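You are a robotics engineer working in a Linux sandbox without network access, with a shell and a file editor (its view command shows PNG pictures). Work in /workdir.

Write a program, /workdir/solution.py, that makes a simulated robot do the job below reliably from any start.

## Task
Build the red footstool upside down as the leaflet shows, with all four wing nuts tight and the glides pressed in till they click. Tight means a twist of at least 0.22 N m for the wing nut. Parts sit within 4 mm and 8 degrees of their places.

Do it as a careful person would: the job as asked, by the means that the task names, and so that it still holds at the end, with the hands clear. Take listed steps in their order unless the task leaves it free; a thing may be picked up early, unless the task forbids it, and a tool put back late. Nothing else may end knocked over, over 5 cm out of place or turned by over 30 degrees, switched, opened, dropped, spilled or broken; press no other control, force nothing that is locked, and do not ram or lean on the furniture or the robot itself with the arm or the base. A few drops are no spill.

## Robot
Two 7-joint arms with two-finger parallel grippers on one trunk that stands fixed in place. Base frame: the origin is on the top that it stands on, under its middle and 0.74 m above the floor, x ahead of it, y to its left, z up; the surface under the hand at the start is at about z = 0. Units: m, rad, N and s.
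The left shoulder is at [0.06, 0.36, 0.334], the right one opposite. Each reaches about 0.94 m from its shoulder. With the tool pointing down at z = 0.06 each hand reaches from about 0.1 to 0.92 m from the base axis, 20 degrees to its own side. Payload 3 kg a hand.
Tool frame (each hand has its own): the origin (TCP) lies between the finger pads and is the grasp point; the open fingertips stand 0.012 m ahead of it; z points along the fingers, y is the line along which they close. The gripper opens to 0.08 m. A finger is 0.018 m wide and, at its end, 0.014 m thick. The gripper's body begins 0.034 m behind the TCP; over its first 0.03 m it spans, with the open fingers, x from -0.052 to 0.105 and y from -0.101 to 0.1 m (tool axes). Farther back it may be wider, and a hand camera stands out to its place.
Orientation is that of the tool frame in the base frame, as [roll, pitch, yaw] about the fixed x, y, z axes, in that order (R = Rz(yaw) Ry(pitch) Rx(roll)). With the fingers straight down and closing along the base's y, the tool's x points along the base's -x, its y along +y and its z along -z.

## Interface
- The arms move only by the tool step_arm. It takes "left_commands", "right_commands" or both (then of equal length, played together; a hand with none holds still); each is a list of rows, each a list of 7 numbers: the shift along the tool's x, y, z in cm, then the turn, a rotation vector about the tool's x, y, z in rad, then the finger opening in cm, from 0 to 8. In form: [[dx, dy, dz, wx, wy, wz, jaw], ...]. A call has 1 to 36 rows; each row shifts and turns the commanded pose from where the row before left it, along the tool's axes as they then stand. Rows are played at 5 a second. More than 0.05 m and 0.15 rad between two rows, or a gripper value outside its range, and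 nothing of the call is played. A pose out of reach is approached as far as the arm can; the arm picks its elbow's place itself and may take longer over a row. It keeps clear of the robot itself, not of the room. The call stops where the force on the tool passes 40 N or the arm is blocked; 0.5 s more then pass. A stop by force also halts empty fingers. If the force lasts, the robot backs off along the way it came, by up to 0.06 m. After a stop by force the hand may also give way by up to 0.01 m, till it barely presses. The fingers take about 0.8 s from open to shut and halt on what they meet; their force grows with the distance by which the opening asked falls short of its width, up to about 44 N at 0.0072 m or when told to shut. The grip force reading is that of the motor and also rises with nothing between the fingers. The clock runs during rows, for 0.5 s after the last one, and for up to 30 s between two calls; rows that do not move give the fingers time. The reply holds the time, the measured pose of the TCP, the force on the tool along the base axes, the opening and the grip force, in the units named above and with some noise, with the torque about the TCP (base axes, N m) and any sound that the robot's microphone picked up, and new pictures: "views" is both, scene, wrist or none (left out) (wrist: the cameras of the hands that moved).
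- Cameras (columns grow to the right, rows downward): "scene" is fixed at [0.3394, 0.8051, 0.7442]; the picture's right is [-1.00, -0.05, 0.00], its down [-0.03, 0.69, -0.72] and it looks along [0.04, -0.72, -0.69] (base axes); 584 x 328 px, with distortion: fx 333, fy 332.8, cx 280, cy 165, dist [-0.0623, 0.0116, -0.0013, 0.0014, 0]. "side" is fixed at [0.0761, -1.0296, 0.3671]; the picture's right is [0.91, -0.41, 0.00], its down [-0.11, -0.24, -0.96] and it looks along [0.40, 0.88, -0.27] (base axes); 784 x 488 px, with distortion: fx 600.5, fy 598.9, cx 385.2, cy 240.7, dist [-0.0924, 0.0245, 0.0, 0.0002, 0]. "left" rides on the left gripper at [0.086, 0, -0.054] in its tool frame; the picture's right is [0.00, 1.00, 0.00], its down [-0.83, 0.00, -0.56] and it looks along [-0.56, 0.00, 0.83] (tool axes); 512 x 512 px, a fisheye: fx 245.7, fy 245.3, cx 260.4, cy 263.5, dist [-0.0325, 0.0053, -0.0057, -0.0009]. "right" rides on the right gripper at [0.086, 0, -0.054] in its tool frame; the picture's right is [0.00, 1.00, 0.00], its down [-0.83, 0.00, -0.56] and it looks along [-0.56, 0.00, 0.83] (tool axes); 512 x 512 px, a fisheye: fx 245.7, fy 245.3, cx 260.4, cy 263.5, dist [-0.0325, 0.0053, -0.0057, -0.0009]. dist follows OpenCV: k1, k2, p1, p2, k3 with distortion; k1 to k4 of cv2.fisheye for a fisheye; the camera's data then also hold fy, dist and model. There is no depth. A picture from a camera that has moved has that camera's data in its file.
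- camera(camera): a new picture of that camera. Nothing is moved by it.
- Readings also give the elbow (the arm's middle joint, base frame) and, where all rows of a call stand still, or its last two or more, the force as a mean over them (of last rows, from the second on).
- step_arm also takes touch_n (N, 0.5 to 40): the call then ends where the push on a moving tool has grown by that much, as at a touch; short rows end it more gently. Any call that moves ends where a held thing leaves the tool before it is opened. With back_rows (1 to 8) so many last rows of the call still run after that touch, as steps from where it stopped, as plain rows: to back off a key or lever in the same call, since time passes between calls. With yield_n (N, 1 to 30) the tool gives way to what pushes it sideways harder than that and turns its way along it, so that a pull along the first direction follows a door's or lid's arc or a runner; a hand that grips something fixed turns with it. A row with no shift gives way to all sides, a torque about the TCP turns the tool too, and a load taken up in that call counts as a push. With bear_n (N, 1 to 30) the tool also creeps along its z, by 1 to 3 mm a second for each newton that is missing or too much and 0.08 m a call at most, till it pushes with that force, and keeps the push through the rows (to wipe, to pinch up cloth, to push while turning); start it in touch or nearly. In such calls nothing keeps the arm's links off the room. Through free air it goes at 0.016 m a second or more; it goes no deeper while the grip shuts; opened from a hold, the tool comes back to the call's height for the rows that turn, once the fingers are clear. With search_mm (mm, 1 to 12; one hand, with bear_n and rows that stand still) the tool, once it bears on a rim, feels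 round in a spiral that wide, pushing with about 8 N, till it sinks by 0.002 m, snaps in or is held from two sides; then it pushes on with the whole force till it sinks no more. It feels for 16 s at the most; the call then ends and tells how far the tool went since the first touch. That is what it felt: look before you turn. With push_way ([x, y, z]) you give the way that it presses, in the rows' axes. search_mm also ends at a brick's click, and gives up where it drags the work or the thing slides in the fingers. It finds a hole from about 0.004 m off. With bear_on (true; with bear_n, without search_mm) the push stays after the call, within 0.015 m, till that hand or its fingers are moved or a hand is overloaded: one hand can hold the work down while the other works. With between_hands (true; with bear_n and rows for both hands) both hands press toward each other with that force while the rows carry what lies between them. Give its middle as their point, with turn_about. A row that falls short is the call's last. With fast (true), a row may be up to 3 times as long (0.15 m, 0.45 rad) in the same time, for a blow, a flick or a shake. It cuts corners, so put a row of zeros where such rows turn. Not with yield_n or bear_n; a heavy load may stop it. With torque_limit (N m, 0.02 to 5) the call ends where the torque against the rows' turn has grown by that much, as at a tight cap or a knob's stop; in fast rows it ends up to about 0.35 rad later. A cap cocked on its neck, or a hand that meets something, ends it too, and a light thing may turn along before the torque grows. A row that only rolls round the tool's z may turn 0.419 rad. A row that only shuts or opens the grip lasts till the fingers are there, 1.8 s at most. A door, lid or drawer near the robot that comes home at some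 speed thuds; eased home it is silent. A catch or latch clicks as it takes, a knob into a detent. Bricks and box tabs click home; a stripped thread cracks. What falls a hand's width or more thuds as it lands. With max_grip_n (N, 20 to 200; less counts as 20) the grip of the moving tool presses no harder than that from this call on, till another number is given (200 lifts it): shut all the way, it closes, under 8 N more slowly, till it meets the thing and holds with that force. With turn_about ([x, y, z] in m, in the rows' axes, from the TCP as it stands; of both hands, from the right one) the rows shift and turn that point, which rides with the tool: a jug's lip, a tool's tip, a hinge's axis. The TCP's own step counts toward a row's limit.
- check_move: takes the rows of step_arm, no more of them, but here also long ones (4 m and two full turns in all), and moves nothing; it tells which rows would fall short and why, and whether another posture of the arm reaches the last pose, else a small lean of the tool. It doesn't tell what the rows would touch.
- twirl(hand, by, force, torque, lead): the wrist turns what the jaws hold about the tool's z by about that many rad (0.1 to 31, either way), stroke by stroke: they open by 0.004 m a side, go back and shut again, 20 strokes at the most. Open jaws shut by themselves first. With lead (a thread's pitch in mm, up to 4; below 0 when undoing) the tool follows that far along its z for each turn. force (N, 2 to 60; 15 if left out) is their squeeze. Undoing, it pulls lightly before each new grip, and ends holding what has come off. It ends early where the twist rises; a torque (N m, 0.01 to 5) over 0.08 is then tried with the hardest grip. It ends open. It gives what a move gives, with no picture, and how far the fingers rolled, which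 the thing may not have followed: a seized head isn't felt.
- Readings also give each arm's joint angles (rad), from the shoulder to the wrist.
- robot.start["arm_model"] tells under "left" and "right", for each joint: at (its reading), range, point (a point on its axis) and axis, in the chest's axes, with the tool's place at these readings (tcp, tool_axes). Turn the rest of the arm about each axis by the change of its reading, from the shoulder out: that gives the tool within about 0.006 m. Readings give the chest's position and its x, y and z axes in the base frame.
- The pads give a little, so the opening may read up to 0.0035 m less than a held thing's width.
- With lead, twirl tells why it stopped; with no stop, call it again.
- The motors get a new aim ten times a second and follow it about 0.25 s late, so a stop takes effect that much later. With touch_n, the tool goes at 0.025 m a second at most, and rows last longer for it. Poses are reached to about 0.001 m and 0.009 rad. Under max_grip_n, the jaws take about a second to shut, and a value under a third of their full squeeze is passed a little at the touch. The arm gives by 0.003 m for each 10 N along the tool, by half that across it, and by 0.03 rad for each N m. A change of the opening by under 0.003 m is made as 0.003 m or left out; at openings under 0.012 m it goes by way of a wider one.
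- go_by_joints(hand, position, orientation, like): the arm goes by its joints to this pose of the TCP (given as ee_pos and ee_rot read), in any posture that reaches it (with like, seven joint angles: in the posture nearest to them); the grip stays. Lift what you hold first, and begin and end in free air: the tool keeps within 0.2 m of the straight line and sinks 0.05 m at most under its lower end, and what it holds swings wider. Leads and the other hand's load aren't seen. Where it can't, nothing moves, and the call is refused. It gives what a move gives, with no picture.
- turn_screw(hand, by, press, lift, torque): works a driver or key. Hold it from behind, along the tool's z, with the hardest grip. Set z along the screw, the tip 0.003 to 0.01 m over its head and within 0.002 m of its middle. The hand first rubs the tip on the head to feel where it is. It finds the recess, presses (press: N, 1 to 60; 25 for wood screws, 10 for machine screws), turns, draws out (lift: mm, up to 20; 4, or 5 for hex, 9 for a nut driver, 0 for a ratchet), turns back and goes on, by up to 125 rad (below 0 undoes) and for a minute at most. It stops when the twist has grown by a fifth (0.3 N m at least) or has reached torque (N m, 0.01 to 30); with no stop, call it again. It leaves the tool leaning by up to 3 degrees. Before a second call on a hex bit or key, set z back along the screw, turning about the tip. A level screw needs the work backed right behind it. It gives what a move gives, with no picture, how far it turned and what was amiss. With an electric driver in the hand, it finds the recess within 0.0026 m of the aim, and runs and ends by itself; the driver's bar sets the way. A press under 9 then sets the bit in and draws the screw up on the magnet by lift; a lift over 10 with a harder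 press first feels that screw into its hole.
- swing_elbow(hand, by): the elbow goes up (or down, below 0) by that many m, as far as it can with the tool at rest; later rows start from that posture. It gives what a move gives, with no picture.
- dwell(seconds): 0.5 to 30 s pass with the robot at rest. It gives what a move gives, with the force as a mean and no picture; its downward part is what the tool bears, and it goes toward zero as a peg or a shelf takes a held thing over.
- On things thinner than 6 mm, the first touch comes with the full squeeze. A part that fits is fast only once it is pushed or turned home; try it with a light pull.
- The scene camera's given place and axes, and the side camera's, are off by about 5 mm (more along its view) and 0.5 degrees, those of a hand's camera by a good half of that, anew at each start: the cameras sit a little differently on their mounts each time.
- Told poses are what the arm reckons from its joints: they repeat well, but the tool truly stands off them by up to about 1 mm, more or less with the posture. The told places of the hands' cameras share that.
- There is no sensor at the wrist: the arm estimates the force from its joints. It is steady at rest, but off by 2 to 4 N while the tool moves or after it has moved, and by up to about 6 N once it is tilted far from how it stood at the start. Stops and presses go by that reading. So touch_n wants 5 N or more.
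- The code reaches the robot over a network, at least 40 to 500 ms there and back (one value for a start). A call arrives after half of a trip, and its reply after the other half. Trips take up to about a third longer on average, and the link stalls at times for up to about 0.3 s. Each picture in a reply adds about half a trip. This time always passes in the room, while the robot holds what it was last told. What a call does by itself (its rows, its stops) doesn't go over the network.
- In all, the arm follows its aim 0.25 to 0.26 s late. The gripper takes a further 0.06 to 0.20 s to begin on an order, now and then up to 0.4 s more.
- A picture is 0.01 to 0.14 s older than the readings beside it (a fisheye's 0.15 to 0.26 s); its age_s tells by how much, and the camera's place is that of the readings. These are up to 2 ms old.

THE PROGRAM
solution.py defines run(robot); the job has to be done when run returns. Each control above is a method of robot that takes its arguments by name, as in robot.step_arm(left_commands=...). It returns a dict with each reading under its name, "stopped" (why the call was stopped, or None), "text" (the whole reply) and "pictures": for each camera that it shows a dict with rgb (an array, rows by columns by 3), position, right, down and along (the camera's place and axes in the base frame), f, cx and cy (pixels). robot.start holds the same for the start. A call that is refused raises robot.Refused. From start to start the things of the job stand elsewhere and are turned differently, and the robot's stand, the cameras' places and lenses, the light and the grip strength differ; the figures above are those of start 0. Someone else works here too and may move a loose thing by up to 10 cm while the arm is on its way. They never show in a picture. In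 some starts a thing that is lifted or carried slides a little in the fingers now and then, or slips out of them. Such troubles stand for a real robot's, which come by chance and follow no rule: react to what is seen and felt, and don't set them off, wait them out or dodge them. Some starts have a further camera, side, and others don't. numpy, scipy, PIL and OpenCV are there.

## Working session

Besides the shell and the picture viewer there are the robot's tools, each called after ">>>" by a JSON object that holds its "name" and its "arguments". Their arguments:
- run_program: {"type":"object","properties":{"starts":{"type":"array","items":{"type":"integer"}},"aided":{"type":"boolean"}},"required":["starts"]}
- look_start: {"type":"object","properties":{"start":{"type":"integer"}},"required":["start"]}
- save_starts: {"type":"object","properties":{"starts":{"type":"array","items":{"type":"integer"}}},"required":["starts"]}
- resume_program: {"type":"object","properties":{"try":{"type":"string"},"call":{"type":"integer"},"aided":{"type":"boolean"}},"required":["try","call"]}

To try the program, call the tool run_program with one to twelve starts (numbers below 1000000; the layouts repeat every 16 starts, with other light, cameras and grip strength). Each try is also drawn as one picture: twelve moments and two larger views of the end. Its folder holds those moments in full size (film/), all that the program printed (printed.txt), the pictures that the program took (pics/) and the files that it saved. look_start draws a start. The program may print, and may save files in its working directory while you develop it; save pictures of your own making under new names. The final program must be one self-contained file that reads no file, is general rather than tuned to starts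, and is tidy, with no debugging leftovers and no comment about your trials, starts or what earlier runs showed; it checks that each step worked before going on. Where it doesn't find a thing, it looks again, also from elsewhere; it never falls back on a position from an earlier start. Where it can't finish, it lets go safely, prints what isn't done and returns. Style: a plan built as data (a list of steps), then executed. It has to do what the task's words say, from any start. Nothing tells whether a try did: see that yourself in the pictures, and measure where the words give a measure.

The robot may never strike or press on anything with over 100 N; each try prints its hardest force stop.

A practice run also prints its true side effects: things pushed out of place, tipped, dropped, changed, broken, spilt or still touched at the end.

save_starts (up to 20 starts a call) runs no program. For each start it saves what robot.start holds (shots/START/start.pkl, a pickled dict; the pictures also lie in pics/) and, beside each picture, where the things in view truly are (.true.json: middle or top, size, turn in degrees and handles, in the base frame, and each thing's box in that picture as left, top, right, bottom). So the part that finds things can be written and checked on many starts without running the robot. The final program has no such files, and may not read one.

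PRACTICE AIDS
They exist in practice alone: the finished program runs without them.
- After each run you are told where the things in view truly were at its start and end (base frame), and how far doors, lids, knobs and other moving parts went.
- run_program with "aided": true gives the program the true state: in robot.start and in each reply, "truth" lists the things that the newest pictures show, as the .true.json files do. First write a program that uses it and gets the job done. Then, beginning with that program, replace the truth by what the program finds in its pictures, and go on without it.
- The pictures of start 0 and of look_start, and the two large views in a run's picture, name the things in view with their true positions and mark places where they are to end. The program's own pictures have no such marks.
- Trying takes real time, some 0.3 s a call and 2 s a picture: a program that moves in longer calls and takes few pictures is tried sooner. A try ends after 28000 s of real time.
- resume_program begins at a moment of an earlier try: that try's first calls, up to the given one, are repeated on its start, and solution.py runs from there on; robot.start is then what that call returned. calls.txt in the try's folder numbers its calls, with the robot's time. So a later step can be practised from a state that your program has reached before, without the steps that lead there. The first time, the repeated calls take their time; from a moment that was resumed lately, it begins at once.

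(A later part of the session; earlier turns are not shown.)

```bash
cd /workdir; cat src/70_shop*; cat src/90_plan.py; cat src/78_rake.py
```

```text
# ---------------------------------------------------------------- the workplace: what is known of it, and looking at it

STAND = Shape('stand', None, [rod(108, (0, 64), at(-3)), rod(80, (64, 90), at(-3)), box((-105, 73), 56, (88, 112)),
                              box(56, 56, (0, 900), at(-3, 0, 105) @ turned(Y, -0.25)),
                              *(box((-95, 68), 192, (0, 20), at(0, y)) for y in (-360, 360))], step=0.008)  # with the arms' feet
HEAD = Shape('head', None, [box((-400, -20), 260, (760, 1250))], step=0.02)
UNSEEN = Shape('unseen', None, [box((-100, 860), 1700, (230, 232)), box((600, 860), 1100, (300, 302))], step=0.02)
NEXT_TABLE = Shape('next table', None, [box((-50, 800), 340, (60, 62)), box((540, 800), 270, (0, 280))], step=0.015)
SURVEY = [((0.60, 0.36, 0.36), 30, 25), ((0.45, 0.10, 0.34), -80, 20), ((0.22, 0.05, 0.36), -80, 34),
          ((0.44, 0.12, 0.34), 80, 10), ((0.35, 0.54, 0.34), 80, 30)]  # the left hand's place, yaw and pitch
LOOKOUTS = [np.array([x, y, 0]) for x in (0.14, 0.36, 0.56) for y in (-0.55, -0.28, 0, 0.28, 0.55)]
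PARKED = np.array([1.05, -0.8, 0, 0.9, 0, 1.6, -0.5])
PARTS = [LEG, LONG_RAIL, LONG_CLEAT, SHORT_CLEAT, NOTCHED_RAIL, NUT, GLIDE]
SEEN = 0.5  # the score from which a thing counts as found


class Workplace:
    """The two arms and the things on the table."""

    def __init__(self, robot):
        self.arms, self.rng = [Arm(robot, hand) for hand in HANDS], np.random.default_rng(0)
        self.active, self.bodies, self.built = self.arms[0], [], {}
        self.fixed = [Body(shape, np.eye(4)) for shape in (STAND, HEAD, UNSEEN)]
        self.ends, self.wall = (-0.72, 0.72), 0.77  # the table's y at its ends and x at the wall, till they are seen
        self.hints = []   # bodies that may be where the missing things are
        self.lost = {}    # where a thing of each shape was last missed
        self.visits = []  # the places that have been searched since
        self.decoys = []  # bodies that a search has to pass over

    @property
    def top(self):
        return next(b for b in self.bodies if b.shape is TOP)

    @property
    def things(self):
        return self.bodies + self.fixed[:1]

    def loose(self, *shapes):
        return [b for shape in shapes for b in self.bodies if b.shape is shape and b not in self.built.values()]

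    def lacks(self, shape):
        return sum(b.shape is shape for b in self.bodies) < STOCK[shape]

    def lose(self, body):
        self.bodies.remove(body)
        self.hints.append(Body(body.shape, body.T, 1.0))
        self.lost[body.shape], self.visits = body.middle, []

    def other(self, arm):
        return self.arms[1 - self.arms.index(arm)]

    def room(self, arm, bodies=None, parked=True):
        """What the arm has to keep clear of while the other one is parked, or else stays where it is."""
        other = copy.copy(self.other(arm))
        other.q = PARKED if parked else other.q
        return Room(arm, other, [b for b in bodies or self.bodies if b is not arm.held] + self.fixed, self.wall)

    def follow_path(self, arm, q):
        for _ in range(6):
            room = self.room(arm, parked=False)
            path = Passage(room, arm.q, q, arm.gripper, arm.load, self.rng).search() if np.abs(arm.q - q).max() > 0.01 else []
            if path is None:
                break
            if all(arm.swing(station, room) for station in path) or np.less(gap(arm.T, arm.chain.frames(q)[7]), (0.003, 0.03)).all():
                return
        arm.barred.append(q)
        raise Trouble(f'the {arm.hand} arm finds no free path')

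    def travel(self, arm, q):
        """Brings the arm to a posture, once the other one is parked."""
        if np.abs(self.other(arm).q - PARKED).max() > 0.3:
            self.follow_path(self.other(arm), PARKED)
        self.active = arm
        self.follow_path(arm, q)

    def look(self, arm, load=None):
        reply = arm.play([arm.aim] * 2, views='wrist')
        balls = [np.column_stack([a.chain.balls(a.chain.frames(a.q)), BALL_RADIUS])[:-3 if a is arm else None] for a in self.arms]
        balls += [BASE_BALLS + (*a.chain.shoulder[:2], 0, 0) for a in self.arms]
        balls.append(np.column_stack([apply(self.other(arm).T, HAND_BALLS[:, :3]), HAND_BALLS[:, 3]]))
        if arm.hand not in reply['pictures']:
            raise Trouble(f'the {arm.hand} camera gave no picture')
        return View(reply['pictures'][arm.hand], arm.lens, arm.T, arm.width, np.concatenate(balls), load)

    def look_from(self, arm, q):
        self.travel(arm, q)
        return self.look(arm, arm.load)

    def look_around(self, place, high=0.24):
        """Up to three views of a place from different sides, by the hand that suits it best."""
        choices = []
        for arm in [self.active] if self.active.held else self.arms:
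            room, solids, stops = self.room(arm), arm.solids, []
            for yaw, (lean, rise) in itertools.product(ROUND, ((0.4, 0), (0.6, 0.08))):
                T = hand_down((*place[:2], high + rise), yaw * DEG) @ pose((lean * (high + rise + 0.054) - 0.086, 0, 0))
                cost, q = room.posture(T, 0, arm.gripper, arm.q) if room.around_tool(T, solids) > 0.02 else (np.inf, None)
                stops += [(cost + 4 * rise + 0.25 * np.abs(q - arm.q).max(), apply(T, (0.086, 0, 0)), q)] if cost < 3 else []
            chosen = [min(stops, key=lambda stop: stop[0])] if stops else []
            while chosen and len(chosen) < 3:
                chosen.append(min(stops, key=lambda s: s[0] - 20 * min(0.6 * high, *(norm(s[1] - c[1]) for c in chosen))))
            if chosen:
                spread = min(norm(a[1] - b[1]) for a, b in itertools.combinations(chosen, 2))
                cost = sum(c[0] for c in chosen) - 30 * min(spread, 0.6 * high) + (arm is not self.active) + 6 * arm.lens.dazzled
                choices.append((cost, arm, chosen))
        if not choices:
            raise Trouble('no hand reaches a place to look from')
        _, arm, chosen = min(choices, key=lambda choice: choice[0])
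        order = min(itertools.permutations(q for _, _, q in chosen), key=lambda qs: np.abs(np.diff([arm.q, *qs], axis=0)).max(1).sum())
        return [self.look_from(arm, q) for q in order]

    def search(self, shapes, views, low=(-1, -1, 0), high=(1, 1, 0.22), least=SEEN):
        """Searches the views for the missing things of these shapes, within a box on the table."""
        region = np.maximum(low, (-0.1, self.ends[0], 0)), np.minimum(high, (0.86, self.ends[1], 1))
        self.hints += discover(shapes, views, self.bodies, self.fixed[:1] + self.decoys, region, self.rng, least)
        self.hints = [hint for hint in self.hints if self.lacks(hint.shape)]

    def refit(self, body, views, *leeways):
        """Fits a known body anew, with a later leeway only where that matches clearly better; gives the fitted copy."""
        others = [b for b in self.things if b is not body]
        trials = [fit(Body(body.shape, body.T), views, others, free) for free in leeways]
        return tumbled(max(enumerate(trials), key=lambda trial: trial[1].score - 0.08 * trial[0])[1], views, others)

    def shift_top(self, T):
        for body in self.built.values():
            body.T = T @ inv(self.top.T) @ body.T
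        self.top.T = T

    def see_top(self, views):
        """Fits the top anew, and moves what is built on it along; tells whether it was seen."""
        self.shift_top(pose((*self.top.T[:2, 3], 0), Z * yaw_of(self.top.T)))
        stool = [self.top, *self.built.values()]
        others = [b for b in self.things if b not in stool]
        whole = Assembly(stool)
        rough = fit(Body(whole, self.top.T), views, others, leeway((6, 6, 0.7), (0.2, 0.2, 2)))
        for shift in np.concatenate([ring(6) * 0.018, ring(12) * 0.036]):  # it may have been dragged
            if rough.score < 0.4:
                dragged = fit(Body(whole, pose(shift) @ self.top.T), views, others, leeway((8, 8, 0.7), (0.2, 0.2, 4)))
                rough = dragged if dragged.score > 0.47 else rough
        stayed, moved = (fit(Body(TOP, T), views, others + stool[1:], leeway((1, 1, 0.5), (0.2, 0.2, 0.3)), coarse=False)
                         for T in (self.top.T, rough.T))
        shifted = stayed.score < 0.7 and np.greater(gap(rough.T, self.top.T), (0.003, 0.02)).any()
        seen = moved if shifted or moved.score > stayed.score + 0.08 else stayed
        if max(seen.score, rough.score) > 0.4:
            self.shift_top(seen.T)
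        return max(seen.score, rough.score) > 0.4

    def find_top(self, views):
        """Looks for the top anywhere on the table."""
        found = []
        discover([TOP], views, found, self.fixed[:1], ((0, -0.6, 0.05), (0.8, 0.6, 0.085)), self.rng, 0.2)
        if not found:
            raise Trouble('the top is not to be seen')
        return found[0]

    def review(self, place, high=0.24):
        """Looks around a place, checks the things that should be there, and searches it for those that are missing."""
        self.visits.append(place * (1, 1, 0))
        views = self.look_around(place, high)
        if norm(place[:2] - self.top.T[:2, 3]) < 0.25 and not self.see_top(views) and not self.active.held:
            T = self.find_top(views).T
            self.shift_top(T @ turned(Z, np.pi * (T[:3, 0] @ self.top.T[:3, 0] < 0)))
            self.see_top(views)

        def in_sight(body, within):
            others = [b for b in self.things if b is not body]
            return norm(body.middle[:2] - place[:2]) < within and sum(v.shows(body.middle[None], others)[0] for v in views) > 1

        for body in [b for b in self.loose(*PARTS, PLATE, BAR) if b is not self.active.held and in_sight(b, 0.2)]:
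            free = ON_TABLE if on_table(body) else ANYHOW
            seen = self.refit(body, views, free)
            seen = seen if seen.score > SEEN else max(seen, self.refit(body, views, 3 * free), key=lambda b: b.score + 0.08 * (b is seen))
            body.T = seen.T
            if seen.score < SEEN - 0.1:
                self.lose(body)
        self.hints = [hint for hint in self.hints if not in_sight(hint, 0.06)]
        self.search([PLATE, BAR] + PARTS, views, (*(place[:2] - 0.3), 0), (*(place[:2] + 0.3), 0.27))
        return views

    def find(self, shape, effort):
        """Looks for what is lacking of a shape at so many places at the most, the likeliest first."""
        last = self.lost.get(shape, self.top.middle)
        for k in range(effort):
            hint = max((h for h in self.hints if h.shape is shape and h.score > 0.3), key=lambda h: h.score, default=None)
            if not self.lacks(shape):
                return
            if hint and k % 3 < 2:
                self.hints.remove(hint)
                self.review(hint.middle, np.clip(0.16 + hint.middle[2], 0.24 * (k == 0), 0.4))
            else:
                self.review(min(LOOKOUTS, key=lambda place: norm(place - last) + sum(norm(place - v) < 0.1 for v in self.visits)))

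    def replace(self, part):
        """Searches for the true part, of which this one may be a mere likeness; tells whether there is one."""
        self.bodies.remove(part)
        self.decoys = [part]
        try:
            self.find(part.shape, 5)
            return not self.lacks(part.shape)
        finally:
            self.bodies += self.decoys * self.lacks(part.shape)
            self.decoys = []

    def survey(self):
        """Finds the things on the table, and how the cameras sit on the hands."""
        views = []
        for arm in self.arms:
            arm.ceiling = 0.36
            arm.rise()
        for arm, side in zip(self.arms, (1, -1)):
            for (x, y, z), yaw, pitch in SURVEY:
                T = hand_down((x, y * side, z), yaw * side * DEG, pitch * DEG)
                views.append(self.look_from(arm, self.room(arm).posture(T, 0, arm.gripper, arm.q)[1]))
            balance(views[-len(SURVEY):])
        self.ends = table_ends(views)
        self.bodies = [self.find_top(views)]
        calibrate(self.bodies, views, self.things, (6, 5, 4, 3, 2.5, 2, 1.5))
        self.search([LEAFLET], views, (0.4, -1, 0), least=0.3)
        self.search([PLATE, LEG, LONG_RAIL, BAR, LONG_CLEAT, SHORT_CLEAT, NOTCHED_RAIL], views)
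        calibrate([b for b in self.bodies if on_table(b) and b.shape is not LEAFLET], views, self.things, (2.5, 2, 1.5, 1.3))
        self.search([NUT, GLIDE], views)
        self.wall = np.clip(max(apply(b.T, b.shape.cloud)[:, 0].max() for b in self.bodies) + 0.005, self.wall, 0.85)
        self.fixed[2:] = [Body(NEXT_TABLE, pose((0, y + 0.22 * np.sign(y), 0))) for y in self.ends]
        return views


# ---------------------------------------------------------------- the plan

class Step(NamedTuple):
    """Its action does the work at one of the targets that are left, checks it, and gives that target."""
    words: str
    action: object
    targets: list
    needed: bool = True


PLAN = [
    Step('find the top and the parts', Fitter.lay_out, [TOP]),
    Step('move parts that would get shut in', Fitter.make_room, [TOP], needed=False),
    Step('set the legs into the sockets, slots inward', Fitter.set_in, LEG_SEATS),
    Step('look whether the slots face inward', Fitter.check_slots, [LEG_SEATS]),
    Step('slide the long rails into the slots', Fitter.set_in, LONG_RAIL_SEATS),
    Step('slide the notched rails into the slots, notch up', Fitter.set_in, NOTCHED_RAIL_SEATS),
    Step('move parts that have got shut in', Fitter.make_room, [TOP], needed=False),
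    Step('lay the long cleat over its studs', Fitter.set_in, LONG_CLEAT_SEATS),
    Step('lay the short cleat over its studs', Fitter.set_in, SHORT_CLEAT_SEATS),
    Step('start the wing nuts on the studs', Fitter.set_in, NUT_SEATS),
    Step('tighten the wing nuts', Fitter.tighten, NUT_SEATS),
    Step('set the glides into the legs', Fitter.set_in, GLIDE_SEATS),
    Step('press the glides till they click', Fitter.press, GLIDE_SEATS),
]
LAST_STEP = Step('take the hands clear', Fitter.stand_back, [PARKED])
PATIENCE = 8  # how much trouble one step may meet


def carry_out(shop, step):
    """Does a step, with a new start after each trouble; tells whether it is done."""
    left = list(step.targets)
    for _ in range(len(left) + PATIENCE):
        try:
            if shop.upset:
                shop.recover()
            done = step.action(shop, left)
            left = [target for target in left if target is not done]
        except Trouble as trouble:
            print(f'{step.words}: {trouble}')
            shop.upset = True
        if not left:
            return True
    return False


def run(robot):
    shop = Fitter(robot)
    undone = list(itertools.dropwhile(lambda step: carry_out(shop, step) or not step.needed, PLAN))
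    if not carry_out(shop, LAST_STEP):
        undone.append(LAST_STEP)
    print('Not done: ' + '; '.join(step.words for step in undone) if undone else 'The footstool is built.')


# ---------------------------------------------------------------- raking a part out of a nook with the end of another

RAKES = {shape: resting(shape, Y, 90) for shape in (LONG_RAIL, LONG_CLEAT, SHORT_CLEAT)}


class Nook:
    """The pushes that bring a part which is shut in towards the open."""

    def __init__(self, planner):
        self.planner, self.part, self.room = planner, planner.bodies[0], planner.rooms[planner.active]
        self.skyline, self.centre = planner.stout_skyline, self.part.middle * (1, 1, 0)
        self.taken = Skyline([b for b in self.room.bodies if b is not self.part], []).full > 0.003
        self.bases = Skyline([], planner.arms).full > 0
        self.taken |= ndimage.binary_erosion(self.bases, iterations=6)
        self.taken[:self.skyline.cells(-0.03 * X)[0]] = True
        self.tall, self.cloud = self.skyline.distances(0.04).clip(max=0.12), apply(self.part.T, self.part.shape.cloud)
        self.pushes = sorted(self.useful_pushes(), key=lambda push: push[0])[:60]

    def clash(self, shift, way):
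        """On how many cells of the map the part runs into things as it is shifted along a way."""
        points = apply(shift, self.cloud)
        cells = self.skyline.cells(points[(points - self.cloud) @ way >= 0])
        return len(np.unique(np.ravel_multi_index(cells, Skyline.SIZE)[self.taken[cells]]))

    def hardship(self, shift):
        """How hard the part is to take after a shift, and how far from the open: the more and the cheaper the grasps, the less."""
        costs = [self.planner.guess(T, self.skyline) + self.planner.costs for T in twins(Body(self.part.shape, shift @ self.part.T))[:12]]
        room = self.tall[self.skyline.cells(apply(shift, self.cloud))]
        return -np.log(np.exp(-np.array(costs)).sum() + 1e-4) - 25 * (room.mean() + room.max())

    def useful_pushes(self):
        """For each its cost, its way, where across and along that it meets the part, its length, and where it leaves the part."""
        local, radius = self.cloud - self.centre, self.part.shape.radius
        axis, hardship, clash = np.linalg.svd(local[:, :2], False)[2][0], self.hardship(np.eye(4)), self.clash(np.eye(4), X)
        for way in apply(turned(Z, np.arctan2(axis[1], axis[0])), ring(4 if radius > 0.03 else 24)):
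            across = np.cross(Z, way)
            half = np.abs(local @ across).max() - 0.015
            for aside in np.linspace(-half, half, 7) if half > 0.02 else [0]:
                behind = (local[np.abs(local @ across - aside) < 0.005] @ way).min(initial=0)
                point, swing = self.centre + across * aside + way * behind, -aside / (aside ** 2 + behind ** 2 + radius ** 2 / 3)
                for length in (0.025, 0.045, 0.07, 0.1, 0.14):
                    shifts = [pose(point + way * s, Z * swing * s) @ pose(-point) for s in np.arange(length, 0, -0.015)]
                    if max(self.clash(shift, way) for shift in shifts) > clash + 2 or abs(swing * length) > 0.6:
                        break
                    gain = hardship - self.hardship(shifts[0])
                    if gain > 0.6:
                        yield 20 - gain + 25 * length, way, aside, behind, length, shifts[0] @ self.part.T

    def sites(self, rake):
        """Where a rake that hangs end down has room to come down behind the part and to push it."""
        local = self.cloud - self.centre
        for (cost, way, aside, behind, length, result), quarter in itertools.product(self.pushes, range(0, 360, 90)):
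            T, across = laid(rake, RAKES[rake], (0, 0), np.arctan2(way[1], way[0]) / DEG + quarter), np.cross(Z, way)
            depth, width = (apply(T, rake.solids.corners) @ np.column_stack([way, across])).max(0)
            middle = aside + np.sign(aside) * (width - 0.005)
            start = (local[np.abs(local @ across - middle) < width + 0.004] @ way).min() - 0.005
            T, slide = pose(self.centre + across * middle + way * (start - depth)) @ T, way * (length + behind - start)
            poses = [pose(slide * share + 0.004 * Z) @ T for share in np.linspace(0, 1, int(length / 0.03) + 2)]
            if not self.bases[self.skyline.cells(apply(np.array(poses), rake.solids.corners))].any() \
                    and all(self.room.around_tool(P, rake.solids, [self.part], FAR) > 0.003 for P in poses):
                yield Site(T, 0.07, 0.004, cost + 150 * max(0, 0.014 - width), slide=slide, pushed=self.part, result=result)
```

```bash
cd /workdir; cat src/25_parts.py; grep -nE "^(!!|-- (loosen|rake|aside|review|choose)|== saved)" runs/046_start172/log.txt | cut -c1-200 | head -80
```

```text
# ---------------------------------------------------------------- the parts (mm, z up from the foot, as they are built in)

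FELT, FELT_X, FELT_Y, FELT_RIM = 67.2, 275.0, 205.0, 67.4
CORD, CORD_X, CORD_Y, CORD_Z = 8.0, 140.65, 105.7, 65.0
SOCKET_X, SOCKET_Y, SOCKET = 110.0, 75.0, 21.7
STUD, STUD_X, STUD_Y, LOW_STUD, HIGH_STUD = 5.2, 58.0, 40.0, 126.0, 138.0
TENON, TENON_TOP, BLOCK, BLOCK_TOP, LEG_TOP = 20.0, 13.5, 44.0, 62.5, 178.0
SLOT, SLOT_FOOT, SLOT_DEPTH = 9.5, 21.0, 8.0
SHAFT_LOW, SHAFT_HIGH, BEAD, BORE = 28.5, 21.5, 24.3, 5.5
RAIL, RAIL_TOP, TONGUE, TONGUE_FOOT, TONGUE_LENGTH = 16.0, 47.6, 7.4, 10.0, 6.7
NOTCH, NOTCH_FOOT = 26.6, 35.3
CLEAT, CLEAT_TOP, CLEAT_HOLE = 24.0, 11.8, 7.4
HUB_LOW, HUB_HIGH, HUB_TOP, NUT_HOLE, WING, WINGS = 14.0, 12.0, 11.0, 6.0, 3.5, 35.0
STEM, STEM_TOP, CAP, CAP_TOP, SOLE, GLIDE_TOP = 4.0, 11.1, 23.6, 19.2, 17.6, 21.8
PLATE_SIDE, PLATE_TOP, PLATE_PITCH, PLATE_HOLE = 149.5, 20.5, 39.0, 22.8
BAR_LENGTH, BAR_WIDTH, BAR_TOP, BAR_PITCH = 200.0, 36.0, 18.0, 53.5
CORNERS = list(itertools.product((1, -1), repeat=2))
STUDS = [(STUD_X, 0, LOW_STUD), (-STUD_X, 0, LOW_STUD), (0, STUD_Y, HIGH_STUD), (0, -STUD_Y, HIGH_STUD)]


def make_top():
    edges = [e for e in marking(outline(rectangle(FELT_X, FELT_Y), FELT_RIM, step=8), 'red', -1)
             if abs(e.point[0]) < 0.125 or abs(e.point[1]) < 0.09]
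    for i, j in CORNERS:
        edges += marking(outline(rectangle(SOCKET, SOCKET, i * SOCKET_X, j * SOCKET_Y), FELT, step=3), 'wood')
    pieces, girths = [box(286, 216, (0, FELT))], []
    for x, y, z in STUDS:
        pieces.append(rod(STUD, (FELT, z), at(x, y)))
        girths += turning((FELT + 4, STUD), (z - 2, STUD), at(x, y), colour='any')
    for s in (-1, 1):
        for frame, end in ((at(s * CORD_X, 0, CORD_Z) @ turned(X, np.pi / 2), CORD_Y),
                           (at(0, s * CORD_Y, CORD_Z) @ turned(Y, np.pi / 2), CORD_X)):
            girths += turning((15 - end, CORD), (end - 15, CORD), frame, step=8)
    return Shape('top', 'red', pieces, edges, girths)


def make_leg():
    b, s, d = BLOCK / 2, SLOT / 2, BLOCK / 2 - SLOT_DEPTH
    slotted = [(b, b), (s, b), (s, d), (-s, d), (-s, b), (-b, b), (-b, -b), (b, -b), (b, -s), (d, -s), (d, s), (b, s)]
    edges = outline(rectangle(TENON, TENON), 0, -Z) + outline(slotted, BLOCK_TOP) + outline(rectangle(BLOCK, BLOCK), TENON_TOP, -Z)
    edges += uprights(rectangle(TENON, TENON), 0, TENON_TOP) + uprights(rectangle(BLOCK, BLOCK), TENON_TOP, BLOCK_TOP)
    for side, (face, across) in itertools.product((-1, 1), ((X, Y), (Y, X))):
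        foot = face * b + across * side * s
        edges += marking(line(foot + Z * SLOT_FOOT, foot + Z * BLOCK_TOP, face, across * side), 'dark')
    edges += circle(BEAD, LEG_TOP) + marking(circle(BORE, LEG_TOP, count=10), 'dark')
    tall = (TENON_TOP, BLOCK_TOP)
    pieces = [box(TENON, TENON, (0, TENON_TOP)), box((-b, d), (-b, d), tall), box(BLOCK, BLOCK, (TENON_TOP, SLOT_FOOT)),
              box((s, b), (s, b), tall), box((-b, -s), (d, b), tall), box((d, b), (-b, -s), tall),
              rod(SHAFT_LOW, (BLOCK_TOP, 100)), rod(SHAFT_LOW * 0.6 + SHAFT_HIGH * 0.4, (100, 135)), rod(BEAD, (135, LEG_TOP))]
    return Shape('leg', 'wood', pieces, edges, turning((85, SHAFT_LOW), (165, SHAFT_HIGH)))


def make_rail(name, length, notch):
    end, n = length / 2 - TONGUE_LENGTH, notch / 2
    edges = outline(rectangle(2 * end, RAIL), 0, -Z) + uprights(rectangle(2 * end, RAIL), 0, RAIL_TOP)
    pieces = [box(2 * end, RAIL, (0, NOTCH_FOOT))]
    for half in (np.eye(4), turned(Z, np.pi)):
        rim = [(n, -RAIL / 2), (end, -RAIL / 2), (end, -TONGUE / 2), (length / 2, -TONGUE / 2)]
        rim += [(x, -y) for x, y in rim[::-1]]
        part = [e for e in outline(rim, RAIL_TOP) if notch or e.point[0] > 1e-6] + uprights(rim, TONGUE_FOOT, RAIL_TOP, (3, 4))
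        part += [e for e in outline(rectangle(length, TONGUE), TONGUE_FOOT, -Z) if e.point[0] > end * MM]
        if notch:
            part += uprights(rim, NOTCH_FOOT, RAIL_TOP, (0, 7)) + line((-n, RAIL / 2, NOTCH_FOOT), (n, RAIL / 2, NOTCH_FOOT), Z, Y)
        edges += carried(part, half)
        pieces += [box((n, end), RAIL, (0, RAIL_TOP), half), box((end, length / 2), TONGUE, (TONGUE_FOOT, RAIL_TOP), half)]
    return Shape(name, 'wood', pieces, edges)


def make_board(name, length, width, height, holes):
    corners = rectangle(length, width)
    edges = outline(corners, height, step=6) + outline(corners, 0, -Z, step=6) + uprights(corners, 0, height)
    return Shape(name, 'wood', [box(length, width, (0, height))], edges + marking(holes, 'dark'))


def make_cleat(name, length, pitch):
    holes = [e for x in (-pitch, pitch) for z, face in ((CLEAT_TOP, Z), (0, -Z)) for e in circle(CLEAT_HOLE, z, face, x, count=12)]
    return make_board(name, length, CLEAT, CLEAT_TOP, holes)


def make_nut():
    upright = at(0, 0, 0) @ turned(X, np.pi / 2)
    edges = circle(HUB_LOW, 0, -Z, count=12) + circle(HUB_HIGH, HUB_TOP, count=12) + marking(circle(NUT_HOLE, HUB_TOP, count=10), 'dark')
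    pieces = [rod((HUB_LOW + HUB_HIGH) / 2, (0, HUB_TOP))]
    wing = [(6.5, 3), (14, 8), (17.5, 14.5), (16.5, 19.5), (13, 21), (9.5, 19), (5.5, 11)]
    for half in (np.eye(4), turned(Z, np.pi)):
        for s in (-1, 1):
            edges += carried(outline(wing, s * WING / 2, s * Z, step=3, least=1, closed=False), half @ upright)
        pieces += [box(16, WING, 9.5, half @ at(10.5, 0, 12.5) @ turned(Y, -55 * DEG))]
    return Shape('wing nut', 'brass', pieces, edges, turning((0, HUB_LOW), (HUB_TOP, HUB_HIGH), step=3), step=0.002)


def make_glide():
    edges = chamfered(CAP, STEM_TOP, (-90, 0), 'pale', 28) + chamfered(CAP, CAP_TOP, (0, 48), 'pale', 28) \
        + chamfered(SOLE, GLIDE_TOP, (48, 90), 'any', 20)
    pieces = [rod(STEM, (0, STEM_TOP)), rod(CAP, (STEM_TOP, CAP_TOP)), rod(SOLE, (STEM_TOP, GLIDE_TOP))]
    girths = turning((2, STEM), (STEM_TOP, STEM), step=2.5, colour='any') + turning((STEM_TOP, CAP), (CAP_TOP, CAP), step=2.5, colour='pale')
    return Shape('glide', 'white', pieces, edges, girths, step=0.002)


def make_leaflet():
    slope = turned(Y, -60 * DEG)
    pieces = [box((0, 305), 420, (-3, 0), slope), box((0, 268), 420, (0, 3), at(195) @ turned(Y, -99 * DEG))]
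    return Shape('leaflet', 'white', pieces, carried(outline(rectangle(305, 420, 152.5), 0, step=12), slope), step=0.008)


LEAFLET = make_leaflet()
TOP, LEG, NUT, GLIDE = make_top(), make_leg(), make_nut(), make_glide()
LONG_RAIL, NOTCHED_RAIL = make_rail('long rail', 187, 0), make_rail('notched rail', 117, NOTCH)
LONG_CLEAT, SHORT_CLEAT = make_cleat('long cleat', 236, STUD_X), make_cleat('short cleat', 166, STUD_Y)
LONG_PARTS = (LONG_RAIL, NOTCHED_RAIL, LONG_CLEAT, SHORT_CLEAT)
PLATE = make_board('holder plate', PLATE_SIDE, PLATE_SIDE, PLATE_TOP, [
    e for i, j in CORNERS for e in outline(rectangle(PLATE_HOLE, PLATE_HOLE, i * PLATE_PITCH, j * PLATE_PITCH), PLATE_TOP)])
BAR = make_board('holder bar', BAR_LENGTH, BAR_WIDTH, BAR_TOP, [
    e for k in range(4) for e in circle(8, BAR_TOP, Z, (k - 1.5) * BAR_PITCH, count=8)])
84:== saved s0_1 at call 34, cpu 18 t77 mem 379
85:-- loosen leg [438.75 162.22  20.25]
86:-- aside leg: None (0.1s)
87:!! TROUBLE the leg cannot be set aside < make_room <lambda> _loosen loosen put_aside
88:-- aside leg: r0.4 x0 z152 p-0 w24 from [490. 182.  -0.] SPOT tilt0 to [ 600. -400.    0.] (0.1s)
114:-- loosen leg [438.75 162.22  20.25]
115:-- aside leg: None (0.1s)
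116:!! TROUBLE the leg cannot be set aside < make_room <lambda> _loosen loosen put_aside
117:-- rake long rail: None (2.9s)
118:-- rake long cleat: None (0.7s)
119:-- rake short cleat: r13.0 x-32 z16 p50 w24 d4 from [  10. -221.    0.] SPOT tilt90 to [418. 246.  83.] (1.2s) [49.81 -4.3   0.  ] result [492.69 237.43  27.2 ]
121:!! TROUBLE the right arm finds no free path < rake carry take travel follow_path
122:-- review [ 600.2 -400.3  231.7]
132:-- loosen leg [438.75 162.22  20.25]
133:-- aside leg: None (0.2s)
134:!! TROUBLE the leg cannot be set aside < make_room <lambda> _loosen loosen put_aside
135:-- rake long rail: None (4.4s)
136:-- rake long cleat: None (0.8s)
137:-- rake short cleat: r13.5 x-65 z16 p-30 w24 d4 from [  10. -221.    0.] SPOT tilt90 to [418. 246.  83.] (1.6s) [49.81 -4.3   0.  ] result [492.69 237.43  27.2 ]
138:!! TROUBLE the right arm finds no free path < rake carry take travel follow_path
139:-- review [ 572.2 -384.5  240. ]
149:-- loosen leg [438.75 162.22  20.25]
150:-- aside leg: None (0.2s)
151:!! TROUBLE the leg cannot be set aside < make_room <lambda> _loosen loosen put_aside
152:-- rake long rail: None (3.3s)
153:-- rake long cleat: None (0.7s)
154:-- rake short cleat: r13.7 x-65 z16 p40 w24 d4 from [  10. -221.    0.] SPOT tilt90 to [418. 246.  83.] (1.2s) [49.81 -4.3   0.  ] result [492.69 237.43  27.2 ]
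179:-- aside short cleat: r9.5 x-69 z16 p65 w24 held SPOT tilt65 to [ 595. -280.   78.] (0.1s)
190:!! TROUBLE the short cleat is not where it was < rake put_aside carry set_down see
191:-- review [ 580.4 -281.7  213.1]
202:-- loosen leg [438.75 162.22  20.25]
203:-- aside leg: None (0.2s)
204:!! TROUBLE the leg cannot be set aside < make_room <lambda> _loosen loosen put_aside
205:-- rake long rail: None (2.5s)
206:-- rake long cleat: None (0.6s)
207:-- rake short cleat: None (0.6s)
208:-- rake short cleat: None (0.3s)
209:-- rake long cleat: l16.9 x95 z14 p-10 w24 from [ 255. -224.    0.] SPOT tilt0 to [560. 540.   0.] (1.3s)
237:-- loosen leg [438.75 162.22  20.25]
238:-- aside leg: None (0.2s)
239:!! TROUBLE the leg cannot be set aside < make_room <lambda> _loosen loosen put_aside
240:-- rake long rail: None (2.4s)
241:-- rake long cleat: l11.7 x-26 z16 p40 w24 d4 from [560. 539.   0.] SPOT tilt90 to [406. 247. 118.] (1.6s) [49.81 -4.3   0.  ] result [492.69 237.43  27.2 ]
242:-- rake short cleat: None (0.6s)
267:-- aside long cleat: l1.0 x-25 z16 p40 w24 held SPOT tilt0 to [560. 540.   0.] (0.1s)
279:-- review [453.98 157.59  20.25]
291:-- loosen wing nut [180.49 386.53  10.89]
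292:-- aside wing nut: None (0.6s)
293:!! TROUBLE the wing nut cannot be set aside < make_room <lambda> _loosen loosen put_aside
294:-- rake long rail: None (1.3s)
295:-- rake long cleat: l11.4 x0 z14 p-10 w24 d4 from [561. 540.   0.] SPOT tilt90 to [169. 352. 118.] (3.4s) [ 20.96 143.48   0.  ] result [200.73 525.06  -0.  ]
296:-- rake short cleat: None (2.3s)
322:-- aside long cleat: l0.4 x1 z14 p-10 w24 d3 held SPOT tilt0 to [560. 540.   0.] (0.2s)
333:-- review [200.73 525.06  10.89]
347:-- loosen glide [178.84 268.4   10.91]
348:-- aside glide: None (0.9s)
349:!! TROUBLE the glide cannot be set aside < make_room <lambda> _loosen loosen put_aside
350:-- rake long rail: None (3.0s)
351:-- rake long cleat: l14.2 x-12 z15 p-20 w24 d4 from [560. 540.   0.] SPOT tilt90 to [160. 289. 118.] (2.3s) [ 20.29 -22.1    0.  ] result [195.75 249.99   0.01]
352:-- rake short cleat: None (2.1s)
376:-- aside long cleat: l0.7 x-11 z14 p-20 w24 d3 held SPOT tilt0 to [560. 540.   0.] (0.1s)
389:-- review [195.75 249.99  10.91]
406:-- loosen glide [194.23 249.61  10.9 ]
407:-- aside glide: r2.1 x0 z24 p-0 w24 from [194. 250.   0.] SPOT tilt0 to [ 600. -220.    0.] (0.4s)
415:!! TROUBLE the glide is not where it was < loosen put_aside carry take see
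417:-- review [194.3 248.8  53.8]
430:-- loosen glide [194.51 253.27  10.9 ]
431:-- aside glide: None (3.5s)
432:!! TROUBLE the glide cannot be set aside < make_room <lambda> _loosen loosen put_aside
433:-- rake long rail: None (1.3s)
434:-- rake long cleat: l24.8 x-20 z15 p-20 w24 d4 from [560. 541.   0.] SPOT tilt90 to [182. 227. 118.] (0.5s) [ 24.   102.22   0.  ] result [217.37 350.62  21.8 ]
435:-- rake short cleat: None (0.6s)
463:-- aside long cleat: l1.0 x-20 z14 p-20 w24 d3 held SPOT tilt0 to [560. 540.   0.] (0.2s)
476:-- review [217.37 350.62  10.9 ]
494:-- loosen glide [191.32 308.89  11.8 ]
495:-- aside glide: None (0.3s)
496:!! TROUBLE the glide cannot be set aside < make_room <lambda> _loosen loosen put_aside
497:-- rake long rail: None (3.4s)
498:-- rake long cleat: l23.3 x0 z14 p-10 w24 d4 from [561. 540.   0.] SPOT tilt90 to [163. 321. 118.] (2.5s) [ 27.55 -11.89   0.  ] result [218.29 288.86  11.8 ]
499:-- rake short cleat: None (2.0s)
```

```bash
cd /workdir; sed -n 404,430p runs/046_start172/log.txt | cut -c1-220; cd dev; cat vv.py | head -60
```

```text
  refit holder bar score 0.84 at [250.4  369.55   0.02] yaw -90.2 tilt 0.0 moved [-1.37 -0.08  0.  ] [ 0.   -0.   -0.02]
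  hints []
-- loosen glide [194.23 249.61  10.9 ]
-- aside glide: r2.1 x0 z24 p-0 w24 from [194. 250.   0.] SPOT tilt0 to [ 600. -220.    0.] (0.4s)
#230 t514.2 r step_ar right=1 p [126.8 130.2 320.4] F [ 0.3  0.8 -0.4] M [ 0.01 -0.1   0.2 ] w39.4 g0.0  
#231 t516.2 r go_by_j  p [193.7 249.8  88.7] F [ 1.1 -0.5  1. ] M [ 0.19 -0.19  0.23] w39.4 g0.1  
#232 t517.2 r step_ar right=2 views=wrist p [193.8 249.7  89. ] F [ 1.  -0.4  1.1] M [ 0.18 -0.2   0.24] w39.4 g0.0  
  refit glide score 0.54 at [194.28 248.85   0.  ] yaw 106.3 tilt 0.0 moved [-0.74  0.16 -0.  ] [0. 0. 0.]
#233 t519.8 r step_ar right=8 touch=10.00000000008799 p [194.4 249.   54.3] F [ 0.3 -1.3  0.4] M [ 0.04 -0.14  0.16] w39.4 g0.0  
#234 t520.7 r step_ar right=2 views=wrist p [194.3 248.8  53.8] F [ 0.6 -1.8  0.5] M [ 0.11 -0.11  0.14] w39.4 g0.0  
  refit glide score 0.25 at [194.35 238.26  11.8 ] yaw -89.9 tilt 90.0 moved [ 0.28 -0.14  0.9 ] [ 12.74  89.34 -12.74]
!! TROUBLE the glide is not where it was < loosen put_aside carry take see
#235 t522.0 r step_ar right=3 p [195.  248.8  88.8] F [-0.3 -3.   0.7] M [ 0.25 -0.21  0.05] w39.4 g0.1  
-- review [194.3 248.8  53.8]
#236 t524.3 r go_by_j  p [124.8 127.9 320. ] F [-1.  -1.6  0.7] M [ 0.27 -0.32  0.18] w39.4 g0.1  
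#237 t525.3 r step_ar right=2 views=wrist p [124.9 128.3 320. ] F [-0.9 -1.5  0.6] M [ 0.27 -0.31  0.17] w39.4 g0.0  
#238 t526.9 r go_by_j  p [194.1 217.4 239.4] F [-0.6 -1.6  0.6] M [ 0.27 -0.36  0.09] w39.4 g0.1  
#239 t527.9 r step_ar right=2 views=wrist p [194.  217.2 239.7] F [-0.7 -1.7  0.8] M [ 0.27 -0.36  0.09] w39.4 g0.1  
#240 t530.4 r go_by_j  p [314.1 179.5 320.1] F [-0.5 -1.7 -0.1] M [ 0.06 -0.29  0.15] w39.4 g0.0  
#241 t531.3 r step_ar right=2 views=wrist p [314.2 179.4 320.5] F [-0.7 -1.8  0.2] M [ 0.08 -0.3   0.15] w39.4 g0.1  
  top True at [309.32  73.78   0.26] moved [ 0.06 -0.07 -0.02] -0.1
  refit leg score 0.75 at [138.68 115.33   0.04] yaw -173.7 tilt 0.0 moved [-0.25  0.17  0.01] [ 0.01  0.   -0.18]
  refit glide score 0.67 at [ 65.03 153.34  -0.  ] yaw -86.9 tilt 0.0 moved [ 0.17  0.29 -0.01] [-0.  0. -0.]
  refit holder bar score 0.86 at [250.58 369.49   0.  ] yaw -90.2 tilt 0.0 moved [ 0.06  0.18 -0.01] [ 0. -0. -0.]
  found glide score 0.58 at [194.51 253.27  21.8 ] yaw -82.2 tilt 180.0 moved [0. 0. 0.] [0. 0. 0.]
  hints []
-- loosen glide [194.51 253.27  10.9 ]
import sys; sys.path.insert(0,'/workdir/dev')
from dv import *
BY={s.name:s for s in vars(lib).values() if isinstance(s,Shape)}
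def loadv(run,call,lenses=None):
    import glob
    d,shift,gains,width,hand,bodies=pickle.load(open(glob.glob(f'/workdir/runs/{run}*/v{call}.pkl')[0],'rb'))
    v=View.__new__(View); vars(v).update(d); v.lens=Lens(shift,gains) if lenses is None else lenses.setdefault(hand,Lens(shift,gains))
    v.hand=Solids(p for p in hand_solids(width).pieces if p[0][0,3]<0.03).moved(v.tool); v.develop(); v.side=hand; v.width=width
    bs=[Body(BY[n],T) for n,T,h,b in bodies]
    for b,(n,T,h,bu) in zip(bs,bodies): b.held,b.built=h,bu
    return v,bs
if __name__=='__main__':
    # vv.py run zoom overlay(0/1) calls...   (call or call:x:y:size crop)
    run,zoom,ov=sys.argv[1],float(sys.argv[2]),int(sys.argv[3]); ims=[]
    for c in sys.argv[4:]:
        c=c.split(':'); v,bs=loadv(run,c[0]); z=zoom if len(c)==1 else zoom*512/int(c[3])
        im=draw(v,bs if ov else [],zoom=z)
        if len(c)>1: x,y,s=(int(float(k)*z) for k in c[1:]); im=im[max(0,y-s//2):y+s//2,max(0,x-s//2):x+s//2]
        cv2.putText(im,c[0],(3,14),0,0.5,(255,255,0)); ims.append(im)
    mont(ims,'/workdir/pics/tmp.png',min(len(ims),3 if len(ims)!=4 else 2))
```

```bash
cd /workdir/dev; OMP_NUM_THREADS=1 python3 vv.py 046_start172 1.0 0 232 234 239 241
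```

```text
(no output)
```

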